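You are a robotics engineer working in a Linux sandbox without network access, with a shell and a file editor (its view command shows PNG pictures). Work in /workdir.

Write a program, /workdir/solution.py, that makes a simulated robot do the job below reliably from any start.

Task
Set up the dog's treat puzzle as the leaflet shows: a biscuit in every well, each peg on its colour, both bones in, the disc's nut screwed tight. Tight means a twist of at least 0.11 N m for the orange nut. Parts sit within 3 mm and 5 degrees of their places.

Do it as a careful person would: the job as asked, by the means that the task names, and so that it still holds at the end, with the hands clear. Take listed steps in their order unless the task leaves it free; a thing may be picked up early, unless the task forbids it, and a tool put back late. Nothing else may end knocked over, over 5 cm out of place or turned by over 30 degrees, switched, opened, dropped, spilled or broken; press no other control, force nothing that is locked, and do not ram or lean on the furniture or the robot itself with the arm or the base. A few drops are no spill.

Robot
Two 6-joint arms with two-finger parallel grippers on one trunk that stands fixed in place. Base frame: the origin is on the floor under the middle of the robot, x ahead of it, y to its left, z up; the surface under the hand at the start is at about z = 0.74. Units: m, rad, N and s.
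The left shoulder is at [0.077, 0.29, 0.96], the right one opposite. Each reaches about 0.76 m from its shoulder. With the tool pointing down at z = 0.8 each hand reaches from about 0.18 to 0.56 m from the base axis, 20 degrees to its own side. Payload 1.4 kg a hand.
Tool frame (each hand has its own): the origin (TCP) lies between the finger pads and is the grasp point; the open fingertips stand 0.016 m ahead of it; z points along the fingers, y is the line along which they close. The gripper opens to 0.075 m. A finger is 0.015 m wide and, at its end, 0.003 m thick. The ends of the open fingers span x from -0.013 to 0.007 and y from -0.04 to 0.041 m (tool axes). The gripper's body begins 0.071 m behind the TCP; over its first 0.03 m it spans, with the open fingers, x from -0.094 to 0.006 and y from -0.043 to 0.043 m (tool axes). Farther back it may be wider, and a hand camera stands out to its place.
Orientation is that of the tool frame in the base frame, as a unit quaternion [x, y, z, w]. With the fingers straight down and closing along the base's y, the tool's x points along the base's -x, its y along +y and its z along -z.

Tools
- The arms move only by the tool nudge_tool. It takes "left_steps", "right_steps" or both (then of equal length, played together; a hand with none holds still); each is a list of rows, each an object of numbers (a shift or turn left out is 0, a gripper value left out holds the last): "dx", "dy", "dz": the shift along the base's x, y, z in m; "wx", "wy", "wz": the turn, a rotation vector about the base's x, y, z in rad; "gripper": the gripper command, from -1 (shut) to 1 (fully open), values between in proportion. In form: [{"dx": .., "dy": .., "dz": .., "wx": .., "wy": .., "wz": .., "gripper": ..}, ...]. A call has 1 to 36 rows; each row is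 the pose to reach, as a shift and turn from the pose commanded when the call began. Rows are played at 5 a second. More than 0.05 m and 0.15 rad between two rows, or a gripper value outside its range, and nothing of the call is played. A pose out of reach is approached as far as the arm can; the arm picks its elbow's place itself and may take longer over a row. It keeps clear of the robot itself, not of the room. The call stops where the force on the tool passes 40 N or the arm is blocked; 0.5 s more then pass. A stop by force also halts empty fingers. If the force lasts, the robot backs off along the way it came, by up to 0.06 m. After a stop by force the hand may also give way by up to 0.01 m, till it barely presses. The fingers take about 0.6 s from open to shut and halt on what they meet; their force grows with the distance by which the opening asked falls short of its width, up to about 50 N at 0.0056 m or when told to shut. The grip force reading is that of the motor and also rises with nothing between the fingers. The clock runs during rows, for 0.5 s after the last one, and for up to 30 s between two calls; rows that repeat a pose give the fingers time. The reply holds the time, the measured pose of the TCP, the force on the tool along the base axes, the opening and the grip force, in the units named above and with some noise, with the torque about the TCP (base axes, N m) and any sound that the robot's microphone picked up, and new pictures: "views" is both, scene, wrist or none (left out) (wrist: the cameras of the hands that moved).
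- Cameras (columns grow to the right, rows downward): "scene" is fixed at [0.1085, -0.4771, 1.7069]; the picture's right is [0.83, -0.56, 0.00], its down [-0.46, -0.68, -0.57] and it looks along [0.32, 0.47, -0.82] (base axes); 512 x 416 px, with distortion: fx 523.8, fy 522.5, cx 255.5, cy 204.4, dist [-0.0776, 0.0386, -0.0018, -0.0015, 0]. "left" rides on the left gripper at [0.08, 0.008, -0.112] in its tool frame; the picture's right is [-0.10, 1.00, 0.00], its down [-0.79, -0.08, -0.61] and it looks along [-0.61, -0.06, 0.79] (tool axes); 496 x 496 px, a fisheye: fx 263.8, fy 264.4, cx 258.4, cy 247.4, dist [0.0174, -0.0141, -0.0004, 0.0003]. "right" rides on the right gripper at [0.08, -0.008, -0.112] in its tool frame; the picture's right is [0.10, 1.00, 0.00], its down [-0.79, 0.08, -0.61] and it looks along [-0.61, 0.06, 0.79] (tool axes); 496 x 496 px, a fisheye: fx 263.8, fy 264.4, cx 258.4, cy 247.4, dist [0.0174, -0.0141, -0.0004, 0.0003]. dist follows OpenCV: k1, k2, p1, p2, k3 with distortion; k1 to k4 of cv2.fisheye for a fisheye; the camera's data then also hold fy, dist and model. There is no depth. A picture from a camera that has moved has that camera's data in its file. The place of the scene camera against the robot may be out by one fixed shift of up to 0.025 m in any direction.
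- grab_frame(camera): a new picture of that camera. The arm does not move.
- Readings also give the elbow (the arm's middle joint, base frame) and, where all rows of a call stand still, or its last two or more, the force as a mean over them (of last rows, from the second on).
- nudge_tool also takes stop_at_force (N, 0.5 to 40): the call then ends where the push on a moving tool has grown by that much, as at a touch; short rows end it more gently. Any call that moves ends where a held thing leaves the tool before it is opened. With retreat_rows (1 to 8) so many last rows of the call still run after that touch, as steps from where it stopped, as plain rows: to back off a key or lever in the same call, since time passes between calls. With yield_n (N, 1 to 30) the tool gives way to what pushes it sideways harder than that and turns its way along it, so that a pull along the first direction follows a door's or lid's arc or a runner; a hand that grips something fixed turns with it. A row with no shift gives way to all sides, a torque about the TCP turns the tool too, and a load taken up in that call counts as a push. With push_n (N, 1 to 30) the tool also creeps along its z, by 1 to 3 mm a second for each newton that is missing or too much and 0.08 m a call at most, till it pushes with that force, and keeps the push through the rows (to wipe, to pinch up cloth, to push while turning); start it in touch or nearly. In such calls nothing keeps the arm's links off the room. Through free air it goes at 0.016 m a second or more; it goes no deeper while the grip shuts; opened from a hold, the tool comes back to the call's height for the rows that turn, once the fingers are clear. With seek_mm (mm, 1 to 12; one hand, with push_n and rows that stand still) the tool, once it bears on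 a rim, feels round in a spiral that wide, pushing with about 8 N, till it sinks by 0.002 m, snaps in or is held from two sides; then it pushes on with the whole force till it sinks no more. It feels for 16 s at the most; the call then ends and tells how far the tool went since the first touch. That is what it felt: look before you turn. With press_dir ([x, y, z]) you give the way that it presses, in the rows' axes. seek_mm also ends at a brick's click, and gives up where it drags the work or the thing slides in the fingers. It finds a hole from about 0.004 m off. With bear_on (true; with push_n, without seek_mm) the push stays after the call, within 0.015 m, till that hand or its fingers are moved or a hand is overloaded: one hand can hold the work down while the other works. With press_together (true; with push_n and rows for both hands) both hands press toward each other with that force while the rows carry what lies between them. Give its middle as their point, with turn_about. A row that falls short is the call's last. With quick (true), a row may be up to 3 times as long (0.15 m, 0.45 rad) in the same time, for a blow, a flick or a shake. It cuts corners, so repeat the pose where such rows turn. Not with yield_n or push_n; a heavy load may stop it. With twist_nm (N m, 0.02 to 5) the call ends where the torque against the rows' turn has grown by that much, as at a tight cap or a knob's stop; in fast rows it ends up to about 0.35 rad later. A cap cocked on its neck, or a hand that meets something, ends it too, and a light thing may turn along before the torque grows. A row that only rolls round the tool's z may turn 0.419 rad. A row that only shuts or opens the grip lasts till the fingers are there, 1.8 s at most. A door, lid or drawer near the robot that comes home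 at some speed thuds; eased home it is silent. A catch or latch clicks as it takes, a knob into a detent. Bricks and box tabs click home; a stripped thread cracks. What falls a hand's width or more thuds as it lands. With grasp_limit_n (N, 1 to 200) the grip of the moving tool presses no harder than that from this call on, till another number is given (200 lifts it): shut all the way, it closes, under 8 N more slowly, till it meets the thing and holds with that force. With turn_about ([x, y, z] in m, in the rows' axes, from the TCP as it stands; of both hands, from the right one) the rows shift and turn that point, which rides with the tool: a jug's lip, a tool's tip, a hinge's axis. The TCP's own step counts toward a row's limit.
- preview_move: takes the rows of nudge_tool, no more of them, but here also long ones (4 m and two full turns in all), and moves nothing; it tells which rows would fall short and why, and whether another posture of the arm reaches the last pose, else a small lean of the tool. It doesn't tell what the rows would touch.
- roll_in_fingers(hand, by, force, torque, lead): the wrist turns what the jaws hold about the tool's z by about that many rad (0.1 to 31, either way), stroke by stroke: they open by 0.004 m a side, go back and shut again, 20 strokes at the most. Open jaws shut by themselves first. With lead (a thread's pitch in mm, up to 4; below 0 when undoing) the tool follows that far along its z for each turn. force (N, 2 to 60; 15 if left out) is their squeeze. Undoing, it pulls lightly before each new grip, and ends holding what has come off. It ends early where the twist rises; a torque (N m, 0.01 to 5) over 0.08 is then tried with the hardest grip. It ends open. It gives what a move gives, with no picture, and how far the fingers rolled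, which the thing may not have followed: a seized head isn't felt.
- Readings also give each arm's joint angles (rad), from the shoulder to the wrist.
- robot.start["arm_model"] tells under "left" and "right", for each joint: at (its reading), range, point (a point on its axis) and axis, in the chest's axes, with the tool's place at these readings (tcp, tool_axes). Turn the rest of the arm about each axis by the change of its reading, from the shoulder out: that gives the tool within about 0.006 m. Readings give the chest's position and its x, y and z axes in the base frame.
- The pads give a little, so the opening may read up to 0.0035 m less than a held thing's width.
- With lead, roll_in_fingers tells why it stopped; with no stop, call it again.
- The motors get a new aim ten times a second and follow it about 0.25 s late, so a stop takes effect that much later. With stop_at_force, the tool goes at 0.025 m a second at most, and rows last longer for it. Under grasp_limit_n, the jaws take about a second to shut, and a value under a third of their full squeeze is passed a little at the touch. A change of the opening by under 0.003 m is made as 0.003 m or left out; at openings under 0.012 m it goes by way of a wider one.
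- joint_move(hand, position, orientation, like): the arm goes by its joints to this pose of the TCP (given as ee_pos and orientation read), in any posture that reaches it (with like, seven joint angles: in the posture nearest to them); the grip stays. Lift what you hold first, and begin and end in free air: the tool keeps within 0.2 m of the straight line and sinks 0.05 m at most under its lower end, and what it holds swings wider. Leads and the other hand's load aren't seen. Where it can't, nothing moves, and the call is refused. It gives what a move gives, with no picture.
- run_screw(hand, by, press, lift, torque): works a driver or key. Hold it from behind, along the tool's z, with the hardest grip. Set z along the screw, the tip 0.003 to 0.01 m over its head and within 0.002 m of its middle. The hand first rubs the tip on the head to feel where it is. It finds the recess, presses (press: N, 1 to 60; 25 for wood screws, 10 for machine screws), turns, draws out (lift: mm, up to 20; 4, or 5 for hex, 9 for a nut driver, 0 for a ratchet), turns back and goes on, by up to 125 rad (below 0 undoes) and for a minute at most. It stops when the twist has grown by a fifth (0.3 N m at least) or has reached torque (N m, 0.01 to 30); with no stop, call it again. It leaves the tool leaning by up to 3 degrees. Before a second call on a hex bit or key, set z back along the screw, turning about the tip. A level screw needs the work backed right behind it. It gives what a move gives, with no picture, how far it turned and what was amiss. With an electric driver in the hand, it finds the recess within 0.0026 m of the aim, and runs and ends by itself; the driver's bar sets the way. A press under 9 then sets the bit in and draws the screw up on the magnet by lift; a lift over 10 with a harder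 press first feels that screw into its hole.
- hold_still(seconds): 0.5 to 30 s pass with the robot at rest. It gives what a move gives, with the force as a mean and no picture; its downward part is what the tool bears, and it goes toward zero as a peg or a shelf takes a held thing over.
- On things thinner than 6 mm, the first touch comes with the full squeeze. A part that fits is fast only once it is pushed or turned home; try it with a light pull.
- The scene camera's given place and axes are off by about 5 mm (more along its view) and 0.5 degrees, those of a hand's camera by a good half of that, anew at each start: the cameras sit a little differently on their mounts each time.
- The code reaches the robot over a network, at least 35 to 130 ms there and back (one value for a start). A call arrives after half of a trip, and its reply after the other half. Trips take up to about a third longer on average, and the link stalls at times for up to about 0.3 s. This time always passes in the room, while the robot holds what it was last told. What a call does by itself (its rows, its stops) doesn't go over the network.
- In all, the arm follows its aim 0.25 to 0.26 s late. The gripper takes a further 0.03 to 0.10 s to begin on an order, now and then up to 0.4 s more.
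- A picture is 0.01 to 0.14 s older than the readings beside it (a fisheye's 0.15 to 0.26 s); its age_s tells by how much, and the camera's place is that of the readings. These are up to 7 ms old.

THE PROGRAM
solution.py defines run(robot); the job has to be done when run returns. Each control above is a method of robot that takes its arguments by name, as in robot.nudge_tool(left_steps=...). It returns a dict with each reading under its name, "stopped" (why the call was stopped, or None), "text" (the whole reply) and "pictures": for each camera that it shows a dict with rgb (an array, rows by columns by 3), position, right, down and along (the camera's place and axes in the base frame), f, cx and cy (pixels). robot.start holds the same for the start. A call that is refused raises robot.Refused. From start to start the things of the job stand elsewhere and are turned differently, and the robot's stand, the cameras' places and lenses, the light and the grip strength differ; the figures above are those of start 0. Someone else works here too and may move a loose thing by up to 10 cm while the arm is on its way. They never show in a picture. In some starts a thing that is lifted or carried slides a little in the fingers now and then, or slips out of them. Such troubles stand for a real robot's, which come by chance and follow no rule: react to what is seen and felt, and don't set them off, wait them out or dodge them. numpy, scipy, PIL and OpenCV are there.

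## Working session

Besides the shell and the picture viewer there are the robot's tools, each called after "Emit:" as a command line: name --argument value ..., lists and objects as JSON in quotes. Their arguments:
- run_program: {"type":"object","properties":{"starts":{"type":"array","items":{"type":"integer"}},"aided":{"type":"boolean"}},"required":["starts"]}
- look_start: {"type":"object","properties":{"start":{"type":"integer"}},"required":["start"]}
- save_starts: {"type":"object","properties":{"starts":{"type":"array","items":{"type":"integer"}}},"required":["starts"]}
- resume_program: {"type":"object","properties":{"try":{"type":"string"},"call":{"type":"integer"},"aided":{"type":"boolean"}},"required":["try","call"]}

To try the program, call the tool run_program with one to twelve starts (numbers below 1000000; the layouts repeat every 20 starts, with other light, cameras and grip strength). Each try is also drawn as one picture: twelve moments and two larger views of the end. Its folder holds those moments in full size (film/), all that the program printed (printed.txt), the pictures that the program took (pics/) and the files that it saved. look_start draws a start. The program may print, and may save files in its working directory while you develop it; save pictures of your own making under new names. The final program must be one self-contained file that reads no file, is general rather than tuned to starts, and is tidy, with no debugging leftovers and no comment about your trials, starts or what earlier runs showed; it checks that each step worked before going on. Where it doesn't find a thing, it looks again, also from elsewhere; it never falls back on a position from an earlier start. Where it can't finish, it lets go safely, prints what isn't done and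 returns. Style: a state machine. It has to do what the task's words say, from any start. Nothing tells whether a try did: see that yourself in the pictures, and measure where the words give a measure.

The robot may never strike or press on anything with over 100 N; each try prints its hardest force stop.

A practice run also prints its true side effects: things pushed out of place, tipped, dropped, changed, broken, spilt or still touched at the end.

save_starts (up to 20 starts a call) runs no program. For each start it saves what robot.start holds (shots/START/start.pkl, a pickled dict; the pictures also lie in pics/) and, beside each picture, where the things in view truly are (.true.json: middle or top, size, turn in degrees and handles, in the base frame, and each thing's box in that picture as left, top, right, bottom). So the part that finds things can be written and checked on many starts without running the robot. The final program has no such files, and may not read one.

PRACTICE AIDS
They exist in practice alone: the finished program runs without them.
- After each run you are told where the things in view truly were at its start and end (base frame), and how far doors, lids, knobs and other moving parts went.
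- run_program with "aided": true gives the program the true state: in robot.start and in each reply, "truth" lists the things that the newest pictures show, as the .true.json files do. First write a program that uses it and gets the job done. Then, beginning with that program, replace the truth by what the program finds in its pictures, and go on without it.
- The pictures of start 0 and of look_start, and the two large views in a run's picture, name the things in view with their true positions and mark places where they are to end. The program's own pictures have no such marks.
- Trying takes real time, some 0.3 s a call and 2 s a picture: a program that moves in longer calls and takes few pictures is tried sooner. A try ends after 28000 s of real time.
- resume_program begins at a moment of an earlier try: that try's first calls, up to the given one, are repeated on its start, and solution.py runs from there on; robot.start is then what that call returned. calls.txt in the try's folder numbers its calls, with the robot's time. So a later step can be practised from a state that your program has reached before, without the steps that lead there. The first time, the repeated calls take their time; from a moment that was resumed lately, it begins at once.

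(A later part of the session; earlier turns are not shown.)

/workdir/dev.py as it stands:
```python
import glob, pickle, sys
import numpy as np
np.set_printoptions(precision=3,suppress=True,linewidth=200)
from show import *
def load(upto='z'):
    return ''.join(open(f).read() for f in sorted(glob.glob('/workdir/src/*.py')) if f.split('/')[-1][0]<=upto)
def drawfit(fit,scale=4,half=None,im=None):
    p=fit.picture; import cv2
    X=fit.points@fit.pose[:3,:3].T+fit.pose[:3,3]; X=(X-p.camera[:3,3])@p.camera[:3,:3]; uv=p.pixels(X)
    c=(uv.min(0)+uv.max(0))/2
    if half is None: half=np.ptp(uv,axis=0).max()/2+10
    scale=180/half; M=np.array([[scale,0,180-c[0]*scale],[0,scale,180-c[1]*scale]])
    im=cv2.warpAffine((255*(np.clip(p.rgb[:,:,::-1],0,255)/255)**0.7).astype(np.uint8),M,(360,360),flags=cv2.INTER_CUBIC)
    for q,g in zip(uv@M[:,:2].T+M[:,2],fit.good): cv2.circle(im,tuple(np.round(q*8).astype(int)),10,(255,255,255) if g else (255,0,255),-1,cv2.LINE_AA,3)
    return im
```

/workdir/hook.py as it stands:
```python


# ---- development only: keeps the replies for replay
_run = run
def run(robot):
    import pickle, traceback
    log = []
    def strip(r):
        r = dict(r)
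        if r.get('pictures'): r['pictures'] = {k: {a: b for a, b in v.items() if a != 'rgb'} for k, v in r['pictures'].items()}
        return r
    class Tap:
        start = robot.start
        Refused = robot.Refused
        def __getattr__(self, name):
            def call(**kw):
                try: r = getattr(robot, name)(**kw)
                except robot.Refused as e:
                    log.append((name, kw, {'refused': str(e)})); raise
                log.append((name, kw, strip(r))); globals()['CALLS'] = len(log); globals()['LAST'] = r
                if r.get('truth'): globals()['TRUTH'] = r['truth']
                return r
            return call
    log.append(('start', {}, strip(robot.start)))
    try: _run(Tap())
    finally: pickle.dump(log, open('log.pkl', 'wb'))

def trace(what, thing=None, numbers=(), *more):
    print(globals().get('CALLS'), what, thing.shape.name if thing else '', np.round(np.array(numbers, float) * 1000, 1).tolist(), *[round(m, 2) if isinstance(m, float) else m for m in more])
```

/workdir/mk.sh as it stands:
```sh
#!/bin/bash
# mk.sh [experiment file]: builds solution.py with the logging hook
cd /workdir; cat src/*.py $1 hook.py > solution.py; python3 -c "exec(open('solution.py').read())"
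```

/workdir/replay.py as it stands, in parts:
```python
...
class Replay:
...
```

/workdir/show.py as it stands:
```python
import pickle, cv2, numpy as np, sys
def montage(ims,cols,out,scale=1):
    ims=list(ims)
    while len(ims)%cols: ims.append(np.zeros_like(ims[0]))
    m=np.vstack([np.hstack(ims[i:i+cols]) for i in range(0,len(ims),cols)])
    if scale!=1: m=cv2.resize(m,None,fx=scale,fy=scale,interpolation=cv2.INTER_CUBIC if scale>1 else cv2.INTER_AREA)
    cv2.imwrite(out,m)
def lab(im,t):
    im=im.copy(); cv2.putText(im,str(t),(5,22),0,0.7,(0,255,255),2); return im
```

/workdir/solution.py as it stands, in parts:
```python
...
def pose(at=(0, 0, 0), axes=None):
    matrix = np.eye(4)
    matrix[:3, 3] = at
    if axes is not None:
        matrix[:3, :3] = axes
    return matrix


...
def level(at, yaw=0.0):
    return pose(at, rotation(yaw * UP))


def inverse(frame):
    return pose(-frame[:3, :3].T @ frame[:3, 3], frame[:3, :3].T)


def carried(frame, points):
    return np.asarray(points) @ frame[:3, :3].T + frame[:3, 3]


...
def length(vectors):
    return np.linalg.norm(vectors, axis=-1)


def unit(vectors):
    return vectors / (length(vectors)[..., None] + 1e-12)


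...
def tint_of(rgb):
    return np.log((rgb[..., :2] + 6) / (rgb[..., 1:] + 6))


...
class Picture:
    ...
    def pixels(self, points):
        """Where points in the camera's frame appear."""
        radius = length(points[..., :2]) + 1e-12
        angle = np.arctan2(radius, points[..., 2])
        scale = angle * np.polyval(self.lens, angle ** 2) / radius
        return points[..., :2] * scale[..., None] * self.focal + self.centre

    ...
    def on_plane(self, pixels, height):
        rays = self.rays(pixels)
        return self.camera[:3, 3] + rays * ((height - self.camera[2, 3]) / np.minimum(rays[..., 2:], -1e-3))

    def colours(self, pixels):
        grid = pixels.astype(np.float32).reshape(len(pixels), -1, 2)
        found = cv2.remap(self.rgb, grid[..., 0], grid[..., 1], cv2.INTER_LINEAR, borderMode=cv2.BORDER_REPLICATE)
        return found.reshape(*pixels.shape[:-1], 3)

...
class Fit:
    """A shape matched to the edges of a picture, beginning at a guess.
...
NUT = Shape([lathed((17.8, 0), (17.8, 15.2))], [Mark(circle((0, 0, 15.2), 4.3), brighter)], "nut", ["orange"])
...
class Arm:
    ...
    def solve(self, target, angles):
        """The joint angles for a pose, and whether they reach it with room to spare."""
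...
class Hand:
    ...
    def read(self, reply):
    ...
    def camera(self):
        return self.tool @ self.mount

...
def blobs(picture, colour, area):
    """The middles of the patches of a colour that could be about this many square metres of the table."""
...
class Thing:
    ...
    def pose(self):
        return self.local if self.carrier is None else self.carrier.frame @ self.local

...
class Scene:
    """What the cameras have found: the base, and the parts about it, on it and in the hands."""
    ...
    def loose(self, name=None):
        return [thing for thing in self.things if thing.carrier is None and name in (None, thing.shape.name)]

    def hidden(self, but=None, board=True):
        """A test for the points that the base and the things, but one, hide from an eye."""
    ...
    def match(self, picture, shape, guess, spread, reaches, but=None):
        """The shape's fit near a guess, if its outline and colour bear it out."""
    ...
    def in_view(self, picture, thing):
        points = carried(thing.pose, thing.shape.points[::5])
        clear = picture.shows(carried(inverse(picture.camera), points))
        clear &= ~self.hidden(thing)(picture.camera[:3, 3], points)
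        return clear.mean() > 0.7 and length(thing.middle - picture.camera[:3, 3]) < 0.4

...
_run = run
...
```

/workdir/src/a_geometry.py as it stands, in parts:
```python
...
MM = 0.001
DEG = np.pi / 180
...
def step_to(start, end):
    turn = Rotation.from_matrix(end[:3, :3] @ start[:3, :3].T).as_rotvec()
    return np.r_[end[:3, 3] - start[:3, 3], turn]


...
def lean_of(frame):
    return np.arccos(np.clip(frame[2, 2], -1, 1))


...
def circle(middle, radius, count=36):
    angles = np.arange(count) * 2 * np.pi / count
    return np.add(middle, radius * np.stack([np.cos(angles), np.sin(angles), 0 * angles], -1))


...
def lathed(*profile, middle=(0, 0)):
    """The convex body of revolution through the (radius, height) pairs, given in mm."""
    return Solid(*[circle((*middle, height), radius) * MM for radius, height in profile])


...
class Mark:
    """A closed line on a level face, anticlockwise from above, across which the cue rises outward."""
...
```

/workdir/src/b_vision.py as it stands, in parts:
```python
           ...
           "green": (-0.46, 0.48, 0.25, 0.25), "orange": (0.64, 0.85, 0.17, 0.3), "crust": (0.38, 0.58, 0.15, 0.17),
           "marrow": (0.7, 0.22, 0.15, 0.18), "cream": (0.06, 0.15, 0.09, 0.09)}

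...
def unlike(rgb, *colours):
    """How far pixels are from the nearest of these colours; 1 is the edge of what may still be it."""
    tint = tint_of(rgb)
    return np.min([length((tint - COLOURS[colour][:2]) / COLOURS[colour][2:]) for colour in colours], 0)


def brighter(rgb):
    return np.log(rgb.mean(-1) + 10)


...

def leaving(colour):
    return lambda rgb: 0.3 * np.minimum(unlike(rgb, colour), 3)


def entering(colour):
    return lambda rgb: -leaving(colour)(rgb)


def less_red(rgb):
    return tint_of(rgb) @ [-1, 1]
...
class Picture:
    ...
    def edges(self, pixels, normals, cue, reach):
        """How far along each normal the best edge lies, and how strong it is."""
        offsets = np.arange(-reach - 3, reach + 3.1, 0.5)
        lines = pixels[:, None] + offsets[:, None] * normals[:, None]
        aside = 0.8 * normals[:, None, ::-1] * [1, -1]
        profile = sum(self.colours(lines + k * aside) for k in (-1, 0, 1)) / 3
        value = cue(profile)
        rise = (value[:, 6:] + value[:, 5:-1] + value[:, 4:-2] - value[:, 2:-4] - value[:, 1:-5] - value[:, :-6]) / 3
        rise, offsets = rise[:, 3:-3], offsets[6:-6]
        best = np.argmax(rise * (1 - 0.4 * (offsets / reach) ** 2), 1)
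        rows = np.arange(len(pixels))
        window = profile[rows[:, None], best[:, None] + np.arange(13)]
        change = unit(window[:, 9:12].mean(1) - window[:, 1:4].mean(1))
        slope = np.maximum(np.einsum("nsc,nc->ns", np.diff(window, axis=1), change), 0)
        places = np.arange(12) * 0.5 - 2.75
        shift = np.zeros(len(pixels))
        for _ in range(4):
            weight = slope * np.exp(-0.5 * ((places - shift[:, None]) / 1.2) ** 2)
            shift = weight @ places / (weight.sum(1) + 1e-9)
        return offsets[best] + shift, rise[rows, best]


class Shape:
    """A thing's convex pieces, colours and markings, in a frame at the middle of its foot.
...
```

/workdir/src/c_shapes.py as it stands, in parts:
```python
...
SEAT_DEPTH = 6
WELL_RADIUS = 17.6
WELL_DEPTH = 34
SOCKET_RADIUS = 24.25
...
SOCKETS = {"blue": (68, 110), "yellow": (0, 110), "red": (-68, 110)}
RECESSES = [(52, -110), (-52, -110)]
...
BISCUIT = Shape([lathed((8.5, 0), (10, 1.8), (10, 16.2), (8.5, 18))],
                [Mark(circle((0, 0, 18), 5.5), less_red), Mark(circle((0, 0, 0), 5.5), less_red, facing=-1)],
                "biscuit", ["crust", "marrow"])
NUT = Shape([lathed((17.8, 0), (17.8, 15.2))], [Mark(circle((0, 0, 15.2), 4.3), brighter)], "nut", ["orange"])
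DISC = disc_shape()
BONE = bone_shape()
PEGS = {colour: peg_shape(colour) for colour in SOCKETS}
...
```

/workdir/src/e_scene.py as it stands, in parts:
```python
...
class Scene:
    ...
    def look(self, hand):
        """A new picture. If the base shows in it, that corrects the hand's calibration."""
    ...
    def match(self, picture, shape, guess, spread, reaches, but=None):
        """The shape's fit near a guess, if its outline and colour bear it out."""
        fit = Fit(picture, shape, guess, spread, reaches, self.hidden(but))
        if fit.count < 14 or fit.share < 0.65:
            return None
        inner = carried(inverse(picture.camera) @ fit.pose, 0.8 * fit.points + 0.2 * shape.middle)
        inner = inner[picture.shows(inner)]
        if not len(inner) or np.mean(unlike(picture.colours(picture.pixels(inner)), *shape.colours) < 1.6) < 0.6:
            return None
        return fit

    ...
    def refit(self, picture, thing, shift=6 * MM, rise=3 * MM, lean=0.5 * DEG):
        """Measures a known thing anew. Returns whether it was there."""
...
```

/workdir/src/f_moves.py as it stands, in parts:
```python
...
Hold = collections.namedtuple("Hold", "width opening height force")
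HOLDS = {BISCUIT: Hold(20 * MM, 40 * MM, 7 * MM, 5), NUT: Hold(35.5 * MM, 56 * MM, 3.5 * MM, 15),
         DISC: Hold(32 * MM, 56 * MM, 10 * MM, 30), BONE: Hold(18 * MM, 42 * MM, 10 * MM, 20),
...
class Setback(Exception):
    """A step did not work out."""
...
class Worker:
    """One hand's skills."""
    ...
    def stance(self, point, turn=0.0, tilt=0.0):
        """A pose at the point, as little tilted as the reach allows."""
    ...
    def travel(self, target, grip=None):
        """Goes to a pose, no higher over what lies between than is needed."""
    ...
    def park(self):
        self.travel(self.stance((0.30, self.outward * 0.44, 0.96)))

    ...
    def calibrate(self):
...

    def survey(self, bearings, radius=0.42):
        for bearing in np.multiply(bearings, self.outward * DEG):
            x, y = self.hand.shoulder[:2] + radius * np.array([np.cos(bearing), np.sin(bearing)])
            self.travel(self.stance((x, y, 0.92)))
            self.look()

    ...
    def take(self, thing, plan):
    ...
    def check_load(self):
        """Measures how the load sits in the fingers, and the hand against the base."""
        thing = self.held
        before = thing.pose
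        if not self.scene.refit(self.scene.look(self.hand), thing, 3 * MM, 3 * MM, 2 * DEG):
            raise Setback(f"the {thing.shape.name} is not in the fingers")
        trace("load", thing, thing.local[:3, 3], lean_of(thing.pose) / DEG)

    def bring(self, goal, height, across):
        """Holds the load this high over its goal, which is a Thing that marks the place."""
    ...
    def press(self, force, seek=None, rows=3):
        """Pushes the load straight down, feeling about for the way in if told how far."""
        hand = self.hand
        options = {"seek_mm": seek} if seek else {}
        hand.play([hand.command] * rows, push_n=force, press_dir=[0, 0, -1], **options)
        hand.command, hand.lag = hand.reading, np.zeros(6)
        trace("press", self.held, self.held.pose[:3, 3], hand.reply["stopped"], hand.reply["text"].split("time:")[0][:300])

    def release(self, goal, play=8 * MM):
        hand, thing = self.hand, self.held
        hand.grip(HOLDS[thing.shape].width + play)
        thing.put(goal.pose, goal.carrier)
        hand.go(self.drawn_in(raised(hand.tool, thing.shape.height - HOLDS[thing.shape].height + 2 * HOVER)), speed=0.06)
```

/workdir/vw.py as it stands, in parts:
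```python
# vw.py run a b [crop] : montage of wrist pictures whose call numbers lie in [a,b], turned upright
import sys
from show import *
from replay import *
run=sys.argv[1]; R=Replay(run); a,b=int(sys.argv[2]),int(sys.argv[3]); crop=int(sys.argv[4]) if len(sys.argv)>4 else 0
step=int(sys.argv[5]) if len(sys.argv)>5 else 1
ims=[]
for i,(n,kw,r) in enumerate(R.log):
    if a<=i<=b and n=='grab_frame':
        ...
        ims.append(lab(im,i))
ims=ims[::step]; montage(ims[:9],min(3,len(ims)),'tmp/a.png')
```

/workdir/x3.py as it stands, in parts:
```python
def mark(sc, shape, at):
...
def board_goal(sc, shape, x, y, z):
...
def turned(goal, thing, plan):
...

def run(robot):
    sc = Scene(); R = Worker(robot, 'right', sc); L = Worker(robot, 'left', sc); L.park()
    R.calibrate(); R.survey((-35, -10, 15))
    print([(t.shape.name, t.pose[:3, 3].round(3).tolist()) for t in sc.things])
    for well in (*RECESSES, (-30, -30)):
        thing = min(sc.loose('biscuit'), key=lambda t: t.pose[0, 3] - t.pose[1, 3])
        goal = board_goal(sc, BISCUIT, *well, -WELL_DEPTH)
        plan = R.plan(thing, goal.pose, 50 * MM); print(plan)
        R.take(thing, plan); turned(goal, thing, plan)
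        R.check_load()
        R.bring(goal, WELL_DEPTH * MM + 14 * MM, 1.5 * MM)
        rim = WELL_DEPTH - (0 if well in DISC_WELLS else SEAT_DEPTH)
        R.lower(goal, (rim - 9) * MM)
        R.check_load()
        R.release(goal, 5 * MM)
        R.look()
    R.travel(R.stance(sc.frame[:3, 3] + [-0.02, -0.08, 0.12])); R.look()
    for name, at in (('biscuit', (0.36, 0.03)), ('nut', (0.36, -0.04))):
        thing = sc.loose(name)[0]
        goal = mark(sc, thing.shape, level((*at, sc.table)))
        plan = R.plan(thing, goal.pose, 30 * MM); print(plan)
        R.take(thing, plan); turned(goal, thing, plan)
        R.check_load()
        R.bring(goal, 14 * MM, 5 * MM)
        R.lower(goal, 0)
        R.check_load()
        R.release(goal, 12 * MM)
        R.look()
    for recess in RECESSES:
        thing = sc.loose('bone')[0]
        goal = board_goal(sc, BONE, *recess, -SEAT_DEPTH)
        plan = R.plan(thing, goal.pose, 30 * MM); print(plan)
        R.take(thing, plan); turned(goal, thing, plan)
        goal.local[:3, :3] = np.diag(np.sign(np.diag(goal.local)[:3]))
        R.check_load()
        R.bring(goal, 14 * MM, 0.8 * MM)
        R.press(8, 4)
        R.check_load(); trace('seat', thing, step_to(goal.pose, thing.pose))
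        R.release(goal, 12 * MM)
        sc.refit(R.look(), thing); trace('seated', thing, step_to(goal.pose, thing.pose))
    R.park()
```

View /workdir/tmp/a.png

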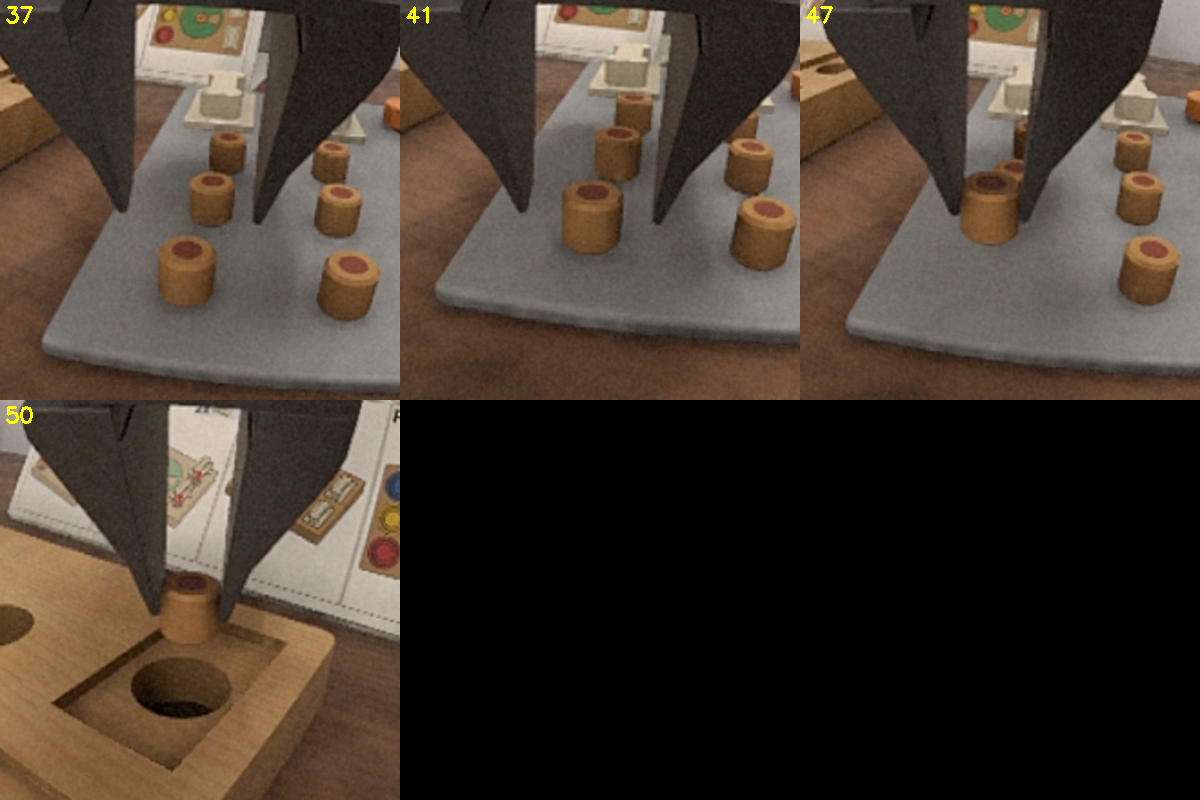

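```bash
cd /workdir && cat > t17.py <<'EOF'
from dev import *
from replay import *
exec(open('solution.py').read())
trace=lambda *a:None
R=Replay('012_start0',34); ims=[]
orig=Scene.take_stock
def ts(s,p):
    orig(s,p)
    for px in blobs(p,'orange',900e-6):
        foot=p.on_plane(px,s.table+0.004+0.009)-[0,0,0.009]
        if foot[0]>0.6 and foot[0]<0.72 and foot[1]<-0.24:
            f=Fit(p,NUT,level(foot),[.015,.015,.004,.01,.01,.01],(8,8,4,2),s.hidden())
            print(R.i,foot,f.share,f.count,f.pose[:3,3], s.match(p,NUT,level(foot),[.015,.015,.004,.01,.01,.01],(8,8,4,2)) is not None); ims.append(drawfit(f))
    print(R.i,len(blobs(p,'orange',900e-6)))
    x=p.pixels(carried(inverse(p.camera),np.array([0.68,-0.29,0.76]))).astype(int); print(x)
    ims.append(cv2.resize(p.rgb[:,:,::-1].clip(0,255).astype(np.uint8),(360,360)))
Scene.take_stock=ts
try: _run(R)
except End: pass
montage(ims,3,'tmp/a.png')
EOF
python3 t17.py
```

```text
28 0
[ 29 210]
31 0
[181 271]
34 0
[357 278]
[('bone', [0.64, -0.151, 0.748]), ('biscuit', [0.467, -0.307, 0.748]), ('biscuit', [0.454, -0.252, 0.749]), ('biscuit', [0.442, -0.196, 0.749]), ('biscuit', [0.508, -0.243, 0.748]), ('biscuit', [0.495, -0.187, 0.748]), ('biscuit', [0.549, -0.179, 0.748]), ('biscuit', [0.52, -0.298, 0.748]), ('biscuit', [0.573, -0.29, 0.748]), ('biscuit', [0.561, -0.234, 0.748]), ('bone', [0.656, -0.226, 0.749])]
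Plan(cost=np.float64(28.0), heading=np.float64(0.26524324244380193), tilt=np.float64(0.4886921905584123), turn=np.float64(0.21884432163911882))
```

View /workdir/tmp/a.png

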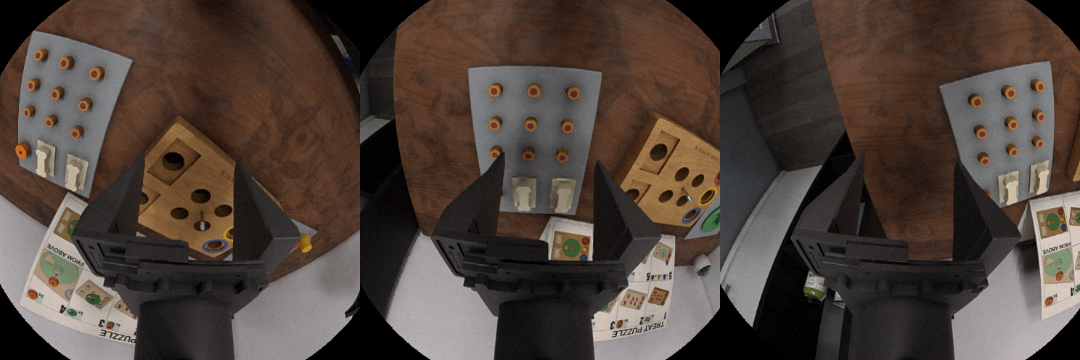

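```bash
cd /workdir && python3 - <<'EOF'
def sub(f,a,b,n=1):
    s=open(f).read(); assert a in s,(f,a); open(f,'w').write(s.replace(a,b,n))
sub('src/f_moves.py','radius=0.42):','radius=0.46):')
sub('src/f_moves.py','self.travel(self.stance((x, y, 0.92)))','self.travel(self.stance((x, y, 0.90), tilt=22 * DEG))')
sub('src/f_moves.py','''        before = thing.pose
        if not self.scene.refit(self.scene.look(self.hand), thing, 3 * MM, 3 * MM, 2 * DEG):
            raise Setback(f"the {thing.shape.name} is not in the fingers")
        trace("load", thing, thing.local[:3, 3], lean_of(thing.pose) / DEG)''','''        if not self.scene.refit(self.scene.look(self.hand), thing, 3 * MM, 3 * MM, 2 * DEG):
            trace("NOFIT")
        trace("load", thing, thing.local[:3, 3], lean_of(thing.pose) / DEG, thing.fit and (round(thing.fit.share, 2), thing.fit.count))''')
sub('src/e_scene.py','''        if fit.count < 14 or fit.share < 0.65:''','''        if fit.count < 14 or fit.share < (0.3 if shape is BISCUIT and but and but.carrier else 0.65):''')
EOF
./mk.sh x3.py
```

```text
(no output)
```

Emit:
run_program --starts '[0]' --aided true

```text
start 0: the program crashed; ended at 233 s after 171 calls; force stops 0; side effects: none; picture: runs/013_start0/film.png
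truly, at the start (base frame, m): treat puzzle base middle [0.53, 0.085, 0.779], turned -90.0 degrees; dog biscuit middle [0.437, -0.2, 0.757], turned -168.0 degrees; dog biscuit middle [0.449, -0.255, 0.757], turned -128.0 degrees; dog biscuit middle [0.46, -0.31, 0.757], turned -88.0 degrees; dog biscuit middle [0.49, -0.192, 0.757], turned -48.0 degrees; dog biscuit middle [0.501, -0.247, 0.757], turned -8.0 degrees; dog biscuit middle [0.513, -0.302, 0.757], turned 32.0 degrees; dog biscuit middle [0.542, -0.184, 0.757], turned 72.0 degrees; dog biscuit middle [0.554, -0.239, 0.757], turned 112.0 degrees; dog biscuit middle [0.565, -0.293, 0.757], turned 152.0 degrees; red peg middle [0.462, 0.368, 0.769], turned -168.0 degrees; yellow peg middle [0.449, 0.433, 0.769], turned -168.0 degrees; blue peg middle [0.476, 0.303, 0.769], turned -168.0 degrees; bone lid middle [0.632, -0.154, 0.76], turned -78.0 degrees; bone lid middle [0.647, -0.228, 0.76], turned -78.0 degrees; green disc middle [0.609, 0.399, 0.761], turned -138.0 degrees
truly, at the end (base frame, m): treat puzzle base middle [0.53, 0.085, 0.779], turned -90.0 degrees; dog biscuit middle [0.578, -0.024, 0.758], turned -155.0 degrees; dog biscuit middle [0.503, 0.059, 0.758], turned -95.0 degrees; dog biscuit middle [0.46, -0.31, 0.757], turned -88.0 degrees; dog biscuit middle [0.479, -0.024, 0.758], turned -29.0 degrees; dog biscuit middle [0.501, -0.247, 0.757], turned -8.0 degrees; dog biscuit middle [0.513, -0.302, 0.757], turned 32.0 degrees; dog biscuit middle [0.542, -0.184, 0.757], turned 72.0 degrees; dog biscuit middle [0.358, 0.029, 0.749], turned 153.0 degrees; dog biscuit middle [0.565, -0.293, 0.757], turned 152.0 degrees; red peg middle [0.462, 0.368, 0.769], turned -168.0 degrees;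 yellow peg middle [0.449, 0.433, 0.769], turned -168.0 degrees; blue peg middle [0.476, 0.303, 0.769], turned -168.0 degrees; bone lid middle [0.632, -0.154, 0.76], turned -78.0 degrees; bone lid middle [0.647, -0.228, 0.76], turned -78.0 degrees; green disc middle [0.609, 0.399, 0.761], turned -138.0 degrees
0035500316647), tilt=np.float64(0.3839724354387525), turn=np.float64(0.5613374041006696))
107 settle  [-1.3, -1.3, 2.7, -0.8, -1.4, -2.7] 1
110 take biscuit [-1.5, 0.1, -1.8, -1.2, -2.3, 0.3]
110 settle  [-1.5, 0.1, -1.8, -1.2, -2.3, 0.3] 0
111 width biscuit [18.7]
114 load biscuit [4.5, 0.1, 23.8] 2.03 (0.71, 41)
117 load biscuit [5.2, 0.1, 22.8] 1.19 (0.69, 41)
117 bring biscuit [-3.5, 2.9, -1.1, -0.5, -20.8, 9.9]
120 settle  [0.2, -0.3, 2.4, 1.9, -1.7, -3.8] 3
122 load biscuit [4.9, 0.1, 23.2] 0.63 (0.85, 50)
122 bring biscuit [0.2, -0.6, 2.6, 7.4, 8.0, -4.9]
122 settle  [0.2, -0.6, 2.6, 7.4, 8.0, -4.9] 0
125 settle  [0.0, -1.1, -1.3, -0.2, 5.7, -2.4] 2
125 lower biscuit [-0.1, -1.1, -1.4, -0.2, 5.7, -2.4]
127 load biscuit [4.3, 0.1, 23.8] 1.12 (0.77, 43)
Plan(cost=np.float64(10.0), heading=np.float64(0.12506600699403464), tilt=np.float64(0.17453292519943295), turn=np.float64(0.7077493721838037))
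139 settle  [0.9, -0.9, 1.7, -2.3, -3.8, 0.4] 2
142 take biscuit [-3.2, -1.3, -8.0, -5.2, 14.0, 0.8]
144 settle  [-0.8, -0.7, -1.5, -3.3, 7.3, 1.1] 2
146 take biscuit [-0.8, -0.7, -1.9, -3.6, 8.1, 1.4]
146 settle  [-0.8, -0.7, -1.9, -3.6, 8.1, 1.4] 0
147 width biscuit [18.7]
150 load biscuit [4.0, 0.1, 23.5] 2.31 (0.98, 56)
153 load biscuit [4.2, 0.1, 23.2] 0.61 (0.91, 53)
153 bring biscuit [-4.2, 1.0, -3.8, 8.8, 6.1, 8.0]
154 settle  [-2.1, 1.7, -0.9, 9.7, 5.8, 3.3] 1
156 load biscuit [4.0, 0.2, 23.7] 0.27 (0.97, 57)
156 bring biscuit [-2.4, 1.6, -0.5, -1.1, -4.7, 1.6]
156 settle  [-2.4, 1.6, -0.5, -1.1, -4.7, 1.6] 0
158 settle  [-1.3, -0.1, -1.4, -2.1, 5.8, -0.6] 1
158 lower biscuit [-1.5, -0.1, -1.4, -2.1, 5.8, -0.6]
160 load biscuit [4.5, -0.1, 22.9] 0.49 (0.85, 50)
Plan(cost=np.float64(34.0), heading=np.float64(0.020488033959863844), tilt=np.float64(0.5934119456780721), turn=np.float64(0.693437721432322))
169 settle  [0.7, 1.4, 3.5, 3.7, -2.9, 1.7] 2
Traceback (most recent call last):
  File "solution.py", line 1329, in run
    try: _run(Tap())
         ~~~~^^^^^^^
  File "solution.py", line 1285, in run
    R.take(thing, plan); turned(goal, thing, plan)
    ~~~~~~^^^^^^^^^^^^^
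  File "solution.py", line 1207, in take
    raise Setback(f"the {thing.shape.name} is not between the fingers")
<run_path>.Setback: the nut is not between the fingers
```

```bash
cd /workdir && python3 vw.py 013_start0 120 171 130 | head; python3 - <<'EOF'
from show import *
from replay import *
R=Replay('013_start0'); ims=[]
for i in (127,131,134,160,164,167,171):
    for j in range(i,i+3):
        if j<len(R.log) and R.log[j][0]=='grab_frame':
            im=cv2.imread(R.log[j][2]['pictures']['right']['file'])[95:355,128:388]
            ims.append(lab(cv2.resize((255*(im/255)**0.75).astype(np.uint8)[::-1,::-1],(340,340),interpolation=cv2.INTER_CUBIC),j)); break
montage(ims,4,'tmp/a.png')
EOF
```

```text
(no output)
```

View /workdir/tmp/a.png

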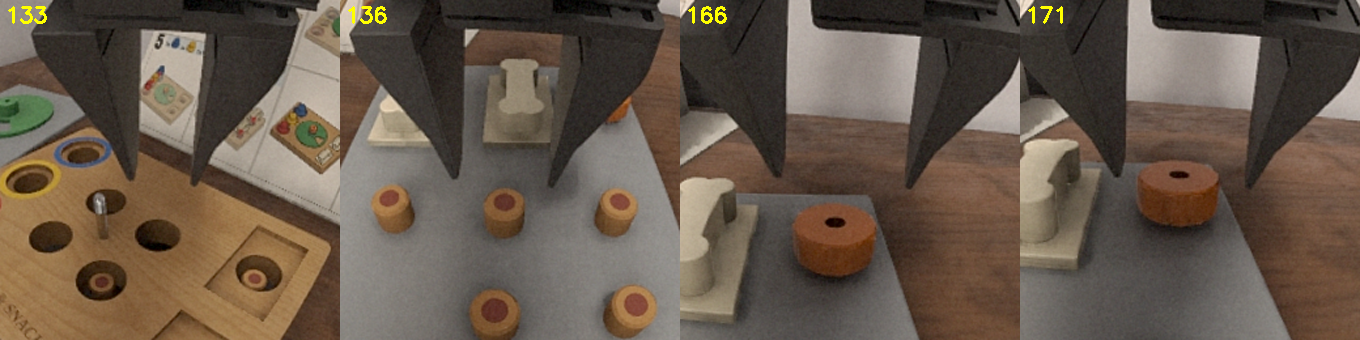

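```bash
cd /workdir && cat > t17.py <<'EOF'
from dev import *
from replay import *
exec(open('runs/013_start0/solution.py').read())
trace=lambda *a:None
R=Replay('013_start0'); ims=[]; obs=[]
orig=Scene.look
def lk(s,h):
    p=orig(s,h)
    for t in s.loose('nut'):
        if length(t.middle-p.camera[:3,3])>0.3 or not s.in_view(p,t): continue
        f=Fit(p,NUT,t.pose,[.015,.015,.01,.01,.01,.01],(8,4,2,2),s.hidden(t))
        inner = carried(inverse(p.camera) @ f.pose, 0.7 * f.points + 0.3 * NUT.middle); c=p.colours(p.pixels(inner))
        print(R.i,round(f.share,2),f.count,f.pose[:3,3]*1000,'table',round(s.table*1000,1),'swell',round(f.swell,2),'tint',np.percentile(tint_of(c),[10,50,90],axis=0).T.round(2).tolist(),c.mean(0).round()); ims.append(drawfit(f))
        top=carried(f.pose,[0,0,NUT.height]); e=p.camera[:3,3]; obs.append((e,unit(top-e),length(top-e)))
    return p
Scene.look=lk
try: _run(R)
except (End,Setback): pass
A=sum(np.eye(3)-np.outer(u,u) for e,u,_ in obs); b=sum((np.eye(3)-np.outer(u,u))@e for e,u,_ in obs)
X=np.linalg.solve(A,b); print('tri',X*1000,[round(length(X-e)/l,3) for e,u,l in obs])
montage(ims[-3:],3,'tmp/a.png')
EOF
python3 t17.py | grep -v Plan | cut -c1-250
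```

```text
[('bone', [0.662, -0.219, 0.746]), ('bone', [0.641, -0.151, 0.748]), ('biscuit', [0.442, -0.198, 0.746]), ('biscuit', [0.495, -0.188, 0.749]), ('biscuit', [0.561, -0.235, 0.749]), ('biscuit', [0.548, -0.179, 0.749]), ('nut', [0.678, -0.28, 0.748]), (
166 0.91 102 [ 672.828 -284.291  752.354] table 743.0 swell -0.01 tint [[0.57, 0.64, 0.8], [0.39, 0.48, 0.89]] [79. 38. 20.]
171 0.92 105 [ 672.152 -283.948  754.141] table 743.0 swell -0.02 tint [[0.44, 0.53, 0.77], [0.22, 0.32, 0.92]] [77. 41. 26.]
tri [ 665.211 -284.865  772.347] [np.float64(0.941), np.float64(0.95)]
```

View /workdir/tmp/a.png

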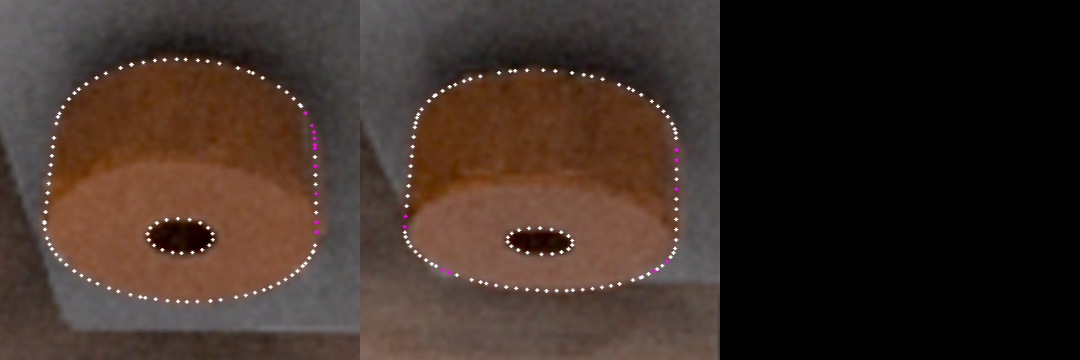

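```bash
cd /workdir && cat > ed.py <<'EOF'
def sub(f,a,b,n=1):
    f='/workdir/'+f; s=open(f).read(); assert a in s,(f,a); open(f,'w').write(s.replace(a,b,n))
def between(f,a,b,new):
    f='/workdir/'+f; s=open(f).read(); i=s.index(a); j=s.index(b,i) if b else len(s); open(f,'w').write(s[:i]+new+s[j:])
EOF
python3 - <<'EOF'
from ed import *
sub('src/c_shapes.py','NUT = Shape([lathed((17.8, 0), (17.8, 15.2))], [Mark(circle((0, 0, 15.2), 4.3), brighter)], "nut", ["orange"])',
 'NUT = Shape([lathed((17, 7), (17, 21.3))], [Mark(circle((0, 0, 21.3), 4.1), brighter)], "nut", ["orange", "rust"])')
sub('src/c_shapes.py','WELL_DEPTH = 34','WELL_DEPTH = 29')
sub('src/b_vision.py','"cream": (0.06, 0.15, 0.09, 0.09)}','"rust": (0.6, 0.45, 0.1, 0.15), "cream": (0.06, 0.15, 0.09, 0.09)}')
sub('src/b_vision.py','''        value = cue(profile)
        rise = (value[:, 6:] + value[:, 5:-1] + value[:, 4:-2] - value[:, 2:-4] - value[:, 1:-5] - value[:, :-6]) / 3
''','''        rise = rises(cue(profile))
        if reach <= 4:
            rise += cue.contrast * abs(rises(brighter(profile))) if hasattr(cue, "contrast") else 0
''')
sub('src/b_vision.py','''def leaving(colour):
    return lambda rgb: 0.3 * np.minimum(unlike(rgb, colour), 3)
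''','''def leaving(colour):
    cue = lambda rgb: 0.3 * np.minimum(unlike(rgb, colour), 3)
    cue.contrast = 0.5
    return cue


def rises(values):
    return (values[:, 6:] + values[:, 5:-1] + values[:, 4:-2] - values[:, 2:-4] - values[:, 1:-5] - values[:, :-6]) / 3
''')
sub('src/f_moves.py','NUT: Hold(35.5 * MM, 56 * MM, 3.5 * MM, 15)','NUT: Hold(34 * MM, 56 * MM, 8 * MM, 15)')
sub('src/f_moves.py','Hold(20 * MM, 40 * MM, 7 * MM, 5)','Hold(20 * MM, 40 * MM, 8 * MM, 5)')
between('x3.py','def run(robot):',None,'''def run(robot):
    sc = Scene(); R = Worker(robot, 'right', sc); L = Worker(robot, 'left', sc); L.park()
    R.calibrate(); R.survey((-35, -10, 15))
    for name, at in (('nut', (0.36, -0.02)),):
        thing = sc.loose(name)[0]
        goal = mark(sc, thing.shape, level((*at, sc.table)))
        plan = R.plan(thing, goal.pose, 30 * MM); print(np.round(plan, 2))
        R.take(thing, plan); turned(goal, thing, plan)
        R.check_load()
        R.bring(goal, 14 * MM, 5 * MM)
        R.press(3)
        R.check_load(); trace('seat', thing, step_to(goal.pose, thing.pose))
        R.release(goal, 12 * MM)
        R.look(); trace('seated', thing, step_to(goal.pose, thing.pose))
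    for recess in RECESSES:
        thing = sc.loose('bone')[0]
        goal = board_goal(sc, BONE, *recess, -SEAT_DEPTH)
        plan = R.plan(thing, goal.pose, 30 * MM); print(np.round(plan, 2))
        R.take(thing, plan); turned(goal, thing, plan)
        goal.local[:3, :3] = np.diag(np.sign(np.diag(goal.local)[:3]))
        R.check_load()
        R.bring(goal, 14 * MM, 0.8 * MM)
        R.press(8, 4)
        R.check_load(); trace('seat', thing, step_to(goal.pose, thing.pose))
        R.release(goal, 12 * MM)
        sc.refit(R.look(), thing); trace('seated', thing, step_to(goal.pose, thing.pose))
    R.park()
    L.calibrate(); L.survey((-10, 15, 40))
    for shape, place, h in [(DISC, (0, 0, 0), 46), (PEGS['blue'], (*SOCKETS['blue'], -SEAT_DEPTH), 14), (NUT, (0, 0, 19), 26)]:
        thing = sc.loose(shape.name)[0]
        goal = board_goal(sc, shape, *place)
        plan = L.plan(thing, goal.pose, h * MM + 5 * MM); print(np.round(plan, 2))
        L.take(thing, plan); turned(goal, thing, plan)
        L.check_load()
        L.bring(goal, h * MM, 0.8 * MM)
        L.press(8, 4)
        L.check_load(); trace('seat', thing, step_to(goal.pose, thing.pose))
        L.release(goal, 12 * MM)
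        sc.refit(L.look(), thing); trace('seated', thing, step_to(goal.pose, thing.pose))
    L.park()
''')
EOF
cat >> hook.py <<'EOF'

_print = print
_lines = []
def print(*a):
    line = ' '.join(map(str, a)); open('trace.txt', 'a').write(line + '\n')
    if not line[:1].isdigit() and not line.startswith('['): _print(line)
EOF
./mk.sh x3.py; rm -f trace.txt
```

```text
(no output)
```

Emit:
run_program --starts '[0]' --aided true

```text
start 0: the program crashed; ended at 64 s after 41 calls; force stops 0; side effects: none; picture: runs/014_start0/film.png
truly, at the start (base frame, m): treat puzzle base middle [0.53, 0.085, 0.779], turned -90.0 degrees; dog biscuit middle [0.437, -0.2, 0.757], turned -168.0 degrees; dog biscuit middle [0.449, -0.255, 0.757], turned -128.0 degrees; dog biscuit middle [0.46, -0.31, 0.757], turned -88.0 degrees; dog biscuit middle [0.49, -0.192, 0.757], turned -48.0 degrees; dog biscuit middle [0.501, -0.247, 0.757], turned -8.0 degrees; dog biscuit middle [0.513, -0.302, 0.757], turned 32.0 degrees; dog biscuit middle [0.542, -0.184, 0.757], turned 72.0 degrees; dog biscuit middle [0.554, -0.239, 0.757], turned 112.0 degrees; dog biscuit middle [0.565, -0.293, 0.757], turned 152.0 degrees; red peg middle [0.462, 0.368, 0.769], turned -168.0 degrees; yellow peg middle [0.449, 0.433, 0.769], turned -168.0 degrees; blue peg middle [0.476, 0.303, 0.769], turned -168.0 degrees; bone lid middle [0.632, -0.154, 0.76], turned -78.0 degrees; bone lid middle [0.647, -0.228, 0.76], turned -78.0 degrees; green disc middle [0.609, 0.399, 0.761], turned -138.0 degrees
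truly, at the end (base frame, m): treat puzzle base middle [0.53, 0.085, 0.779], turned -90.0 degrees; dog biscuit middle [0.437, -0.2, 0.757], turned -168.0 degrees; dog biscuit middle [0.449, -0.255, 0.757], turned -128.0 degrees; dog biscuit middle [0.46, -0.31, 0.757], turned -88.0 degrees; dog biscuit middle [0.49, -0.192, 0.757], turned -48.0 degrees; dog biscuit middle [0.501, -0.247, 0.757], turned -8.0 degrees; dog biscuit middle [0.513, -0.302, 0.757], turned 32.0 degrees; dog biscuit middle [0.542, -0.184, 0.757], turned 72.0 degrees; dog biscuit middle [0.554, -0.239, 0.757], turned 112.0 degrees; dog biscuit middle [0.565, -0.293, 0.757], turned 152.0 degrees; red peg middle [0.462, 0.368, 0.769], turned -168.0 degrees; yellow peg middle [0.449, 0.433, 0.769], turned -168.0 degrees; blue peg middle [0.476, 0.303, 0.769], turned -168.0 degrees; bone lid middle [0.632, -0.154, 0.76], turned -78.0 degrees; bone lid middle [0.647, -0.228, 0.76], turned -78.0 degrees; green disc middle [0.609, 0.399, 0.761], turned -138.0 degrees
Traceback (most recent call last):
  File "solution.py", line 1335, in run
    try: _run(Tap())
         ~~~~^^^^^^^
  File "solution.py", line 1278, in run
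    R.take(thing, plan); turned(goal, thing, plan)
    ~~~~~~^^^^^^^^^^^^^
  File "solution.py", line 1214, in take
    raise Setback(f"the {thing.shape.name} is not between the fingers")
<run_path>.Setback: the nut is not between the fingers
```

```bash
cd /workdir && cat runs/014_start0/trace.txt; cat > t17.py <<'EOF'
from dev import *
from replay import *
exec(open('solution.py').read().split('_print = print')[0])
trace=lambda *a:None
R=Replay(sys.argv[1]); ims=[]; name=sys.argv[2]; a=int(sys.argv[3]) if len(sys.argv)>3 else 0
orig=Scene.match
def mt(s,p,shape,guess,spread,reaches,but=None):
    r=orig(s,p,shape,guess,spread,reaches,but)
    if name in shape.name and R.i>=a and but:
        f=Fit(p,shape,guess,spread,reaches,s.hidden(but))
        if f.share==0: print(R.i,'no fit'); return r
        inner = carried(inverse(p.camera) @ f.pose, 0.8 * f.points + 0.2 * shape.middle); c=p.colours(p.pixels(inner))
        print(R.i,r is not None,round(f.share,2),f.count,(f.pose[:3,3]*1000).round(1),(step_to(guess,f.pose)*1000).round(1),'swell',round(f.swell,2),'like',np.mean(unlike(c,*shape.colours)<1.6).round(2),np.percentile(tint_of(c),[10,50,90],axis=0).T.round(2).tolist()); ims.append(lab(drawfit(f),R.i))
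    return r
Scene.match=mt
try: _run(R)
except (End,Setback) as e: print(e)
montage(ims[-6:],3,'tmp/a.png')
EOF
python3 t17.py 014_start0 nut | cut -c1-250
```

```text
[30.    0.03  0.52  0.72]
39 settle  [-0.4, 0.8, -0.1, -0.1, 4.1, 5.7] 1
34 True 1.0 45 [ 668.2 -283.4  749.9] [-0.7  1.9  1.4 -0.9 -0.2 -0.1] swell 0.01 like 0.93 [[0.56, 0.6, 0.78], [0.74, 0.85, 1.11]]
[30.    0.03  0.52  0.72]
37 True 0.97 98 [ 666.3 -284.5  751.1] [-3.9 -1.4  2.7 -0.5  1.2  0.7] swell 0.02 like 0.94 [[0.54, 0.63, 0.77], [0.4, 0.51, 0.91]]
41 False 0.85 92 [ 665.9 -285.2  752. ] [-5.5 -1.2  3.6  0.4  0.3  0.4] swell -0.02 like 0.55 [[0.46, 0.57, 0.81], [0.25, 0.33, 0.83]]
41 False 0.86 93 [ 666.1 -285.2  751.9] [-5.3 -1.2  3.5 -0.2 -0.2  0.4] swell -0.02 like 0.57 [[0.46, 0.57, 0.81], [0.25, 0.32, 0.85]]
the nut is not between the fingers
```

View /workdir/tmp/a.png

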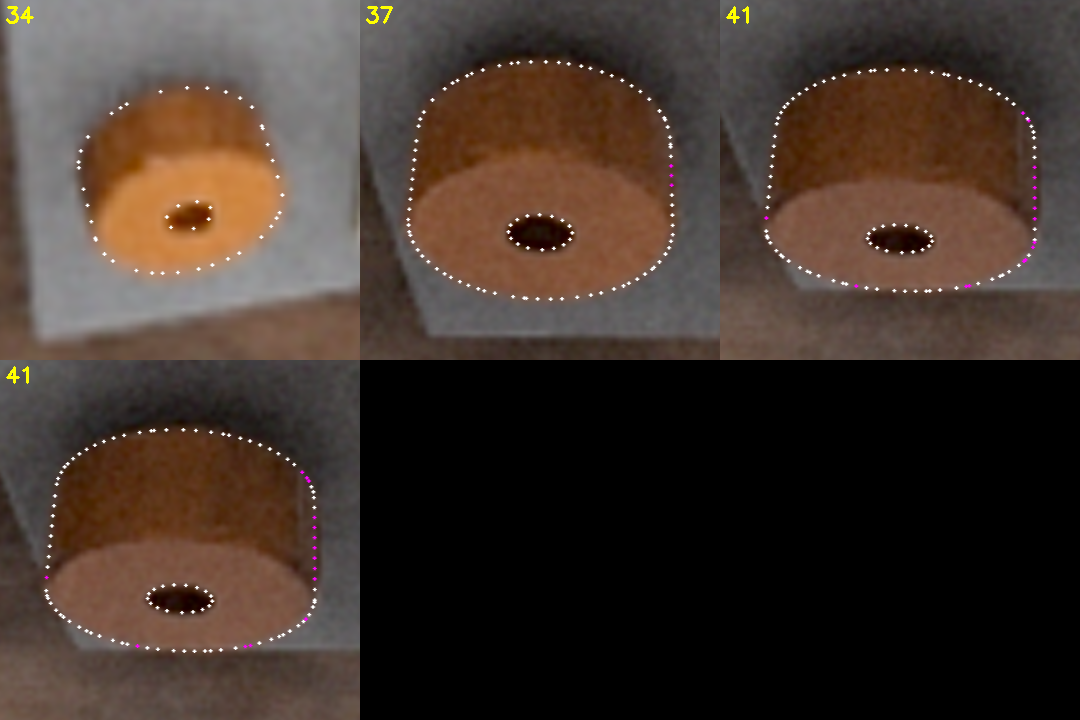

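```bash
cd /workdir && python3 - <<'EOF'
from ed import *
sub('src/b_vision.py','"rust": (0.6, 0.45, 0.1, 0.15)','"rust": (0.57, 0.4, 0.1, 0.15)')
sub('src/e_scene.py','''*shape.colours) < 1.6) < 0.6:''','''*shape.colours) < 1.6) < (0.35 if but else 0.6):''')
EOF
./mk.sh x3.py
```

```text
(no output)
```

Emit:
run_program --starts '[0]' --aided true

```text
start 0: the program ran to its end; ended at 501 s after 308 calls; force stops 0; side effects: none; picture: runs/015_start0/film.png
truly, at the start (base frame, m): treat puzzle base middle [0.53, 0.085, 0.779], turned -90.0 degrees; dog biscuit middle [0.437, -0.2, 0.757], turned -168.0 degrees; dog biscuit middle [0.449, -0.255, 0.757], turned -128.0 degrees; dog biscuit middle [0.46, -0.31, 0.757], turned -88.0 degrees; dog biscuit middle [0.49, -0.192, 0.757], turned -48.0 degrees; dog biscuit middle [0.501, -0.247, 0.757], turned -8.0 degrees; dog biscuit middle [0.513, -0.302, 0.757], turned 32.0 degrees; dog biscuit middle [0.542, -0.184, 0.757], turned 72.0 degrees; dog biscuit middle [0.554, -0.239, 0.757], turned 112.0 degrees; dog biscuit middle [0.565, -0.293, 0.757], turned 152.0 degrees; red peg middle [0.462, 0.368, 0.769], turned -168.0 degrees; yellow peg middle [0.449, 0.433, 0.769], turned -168.0 degrees; blue peg middle [0.476, 0.303, 0.769], turned -168.0 degrees; bone lid middle [0.632, -0.154, 0.76], turned -78.0 degrees; bone lid middle [0.647, -0.228, 0.76], turned -78.0 degrees; green disc middle [0.609, 0.399, 0.761], turned -138.0 degrees
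truly, at the end (base frame, m): treat puzzle base middle [0.531, 0.085, 0.779], turned -90.0 degrees; dog biscuit middle [0.437, -0.2, 0.757], turned -168.0 degrees; dog biscuit middle [0.449, -0.255, 0.757], turned -128.0 degrees; dog biscuit middle [0.46, -0.31, 0.757], turned -88.0 degrees; dog biscuit middle [0.49, -0.192, 0.757], turned -48.0 degrees; dog biscuit middle [0.501, -0.247, 0.757], turned -8.0 degrees; dog biscuit middle [0.513, -0.302, 0.757], turned 32.0 degrees; dog biscuit middle [0.542, -0.184, 0.757], turned 72.0 degrees; dog biscuit middle [0.554, -0.239, 0.757], turned 112.0 degrees; dog biscuit middle [0.565, -0.293, 0.757], turned 152.0 degrees; red peg middle [0.462, 0.368, 0.769], turned -168.0 degrees; yellow peg middle [0.449, 0.433, 0.769], turned -168.0 degrees; blue peg middle [0.598, 0.196, 0.792], turned -179.0 degrees; bone lid middle [0.479, -0.111, 0.752], turned -6.0 degrees; bone lid middle [0.583, -0.02, 0.786], turned -92.0 degrees; green disc middle [0.532, 0.084, 0.79], turned -171.0 degrees
```

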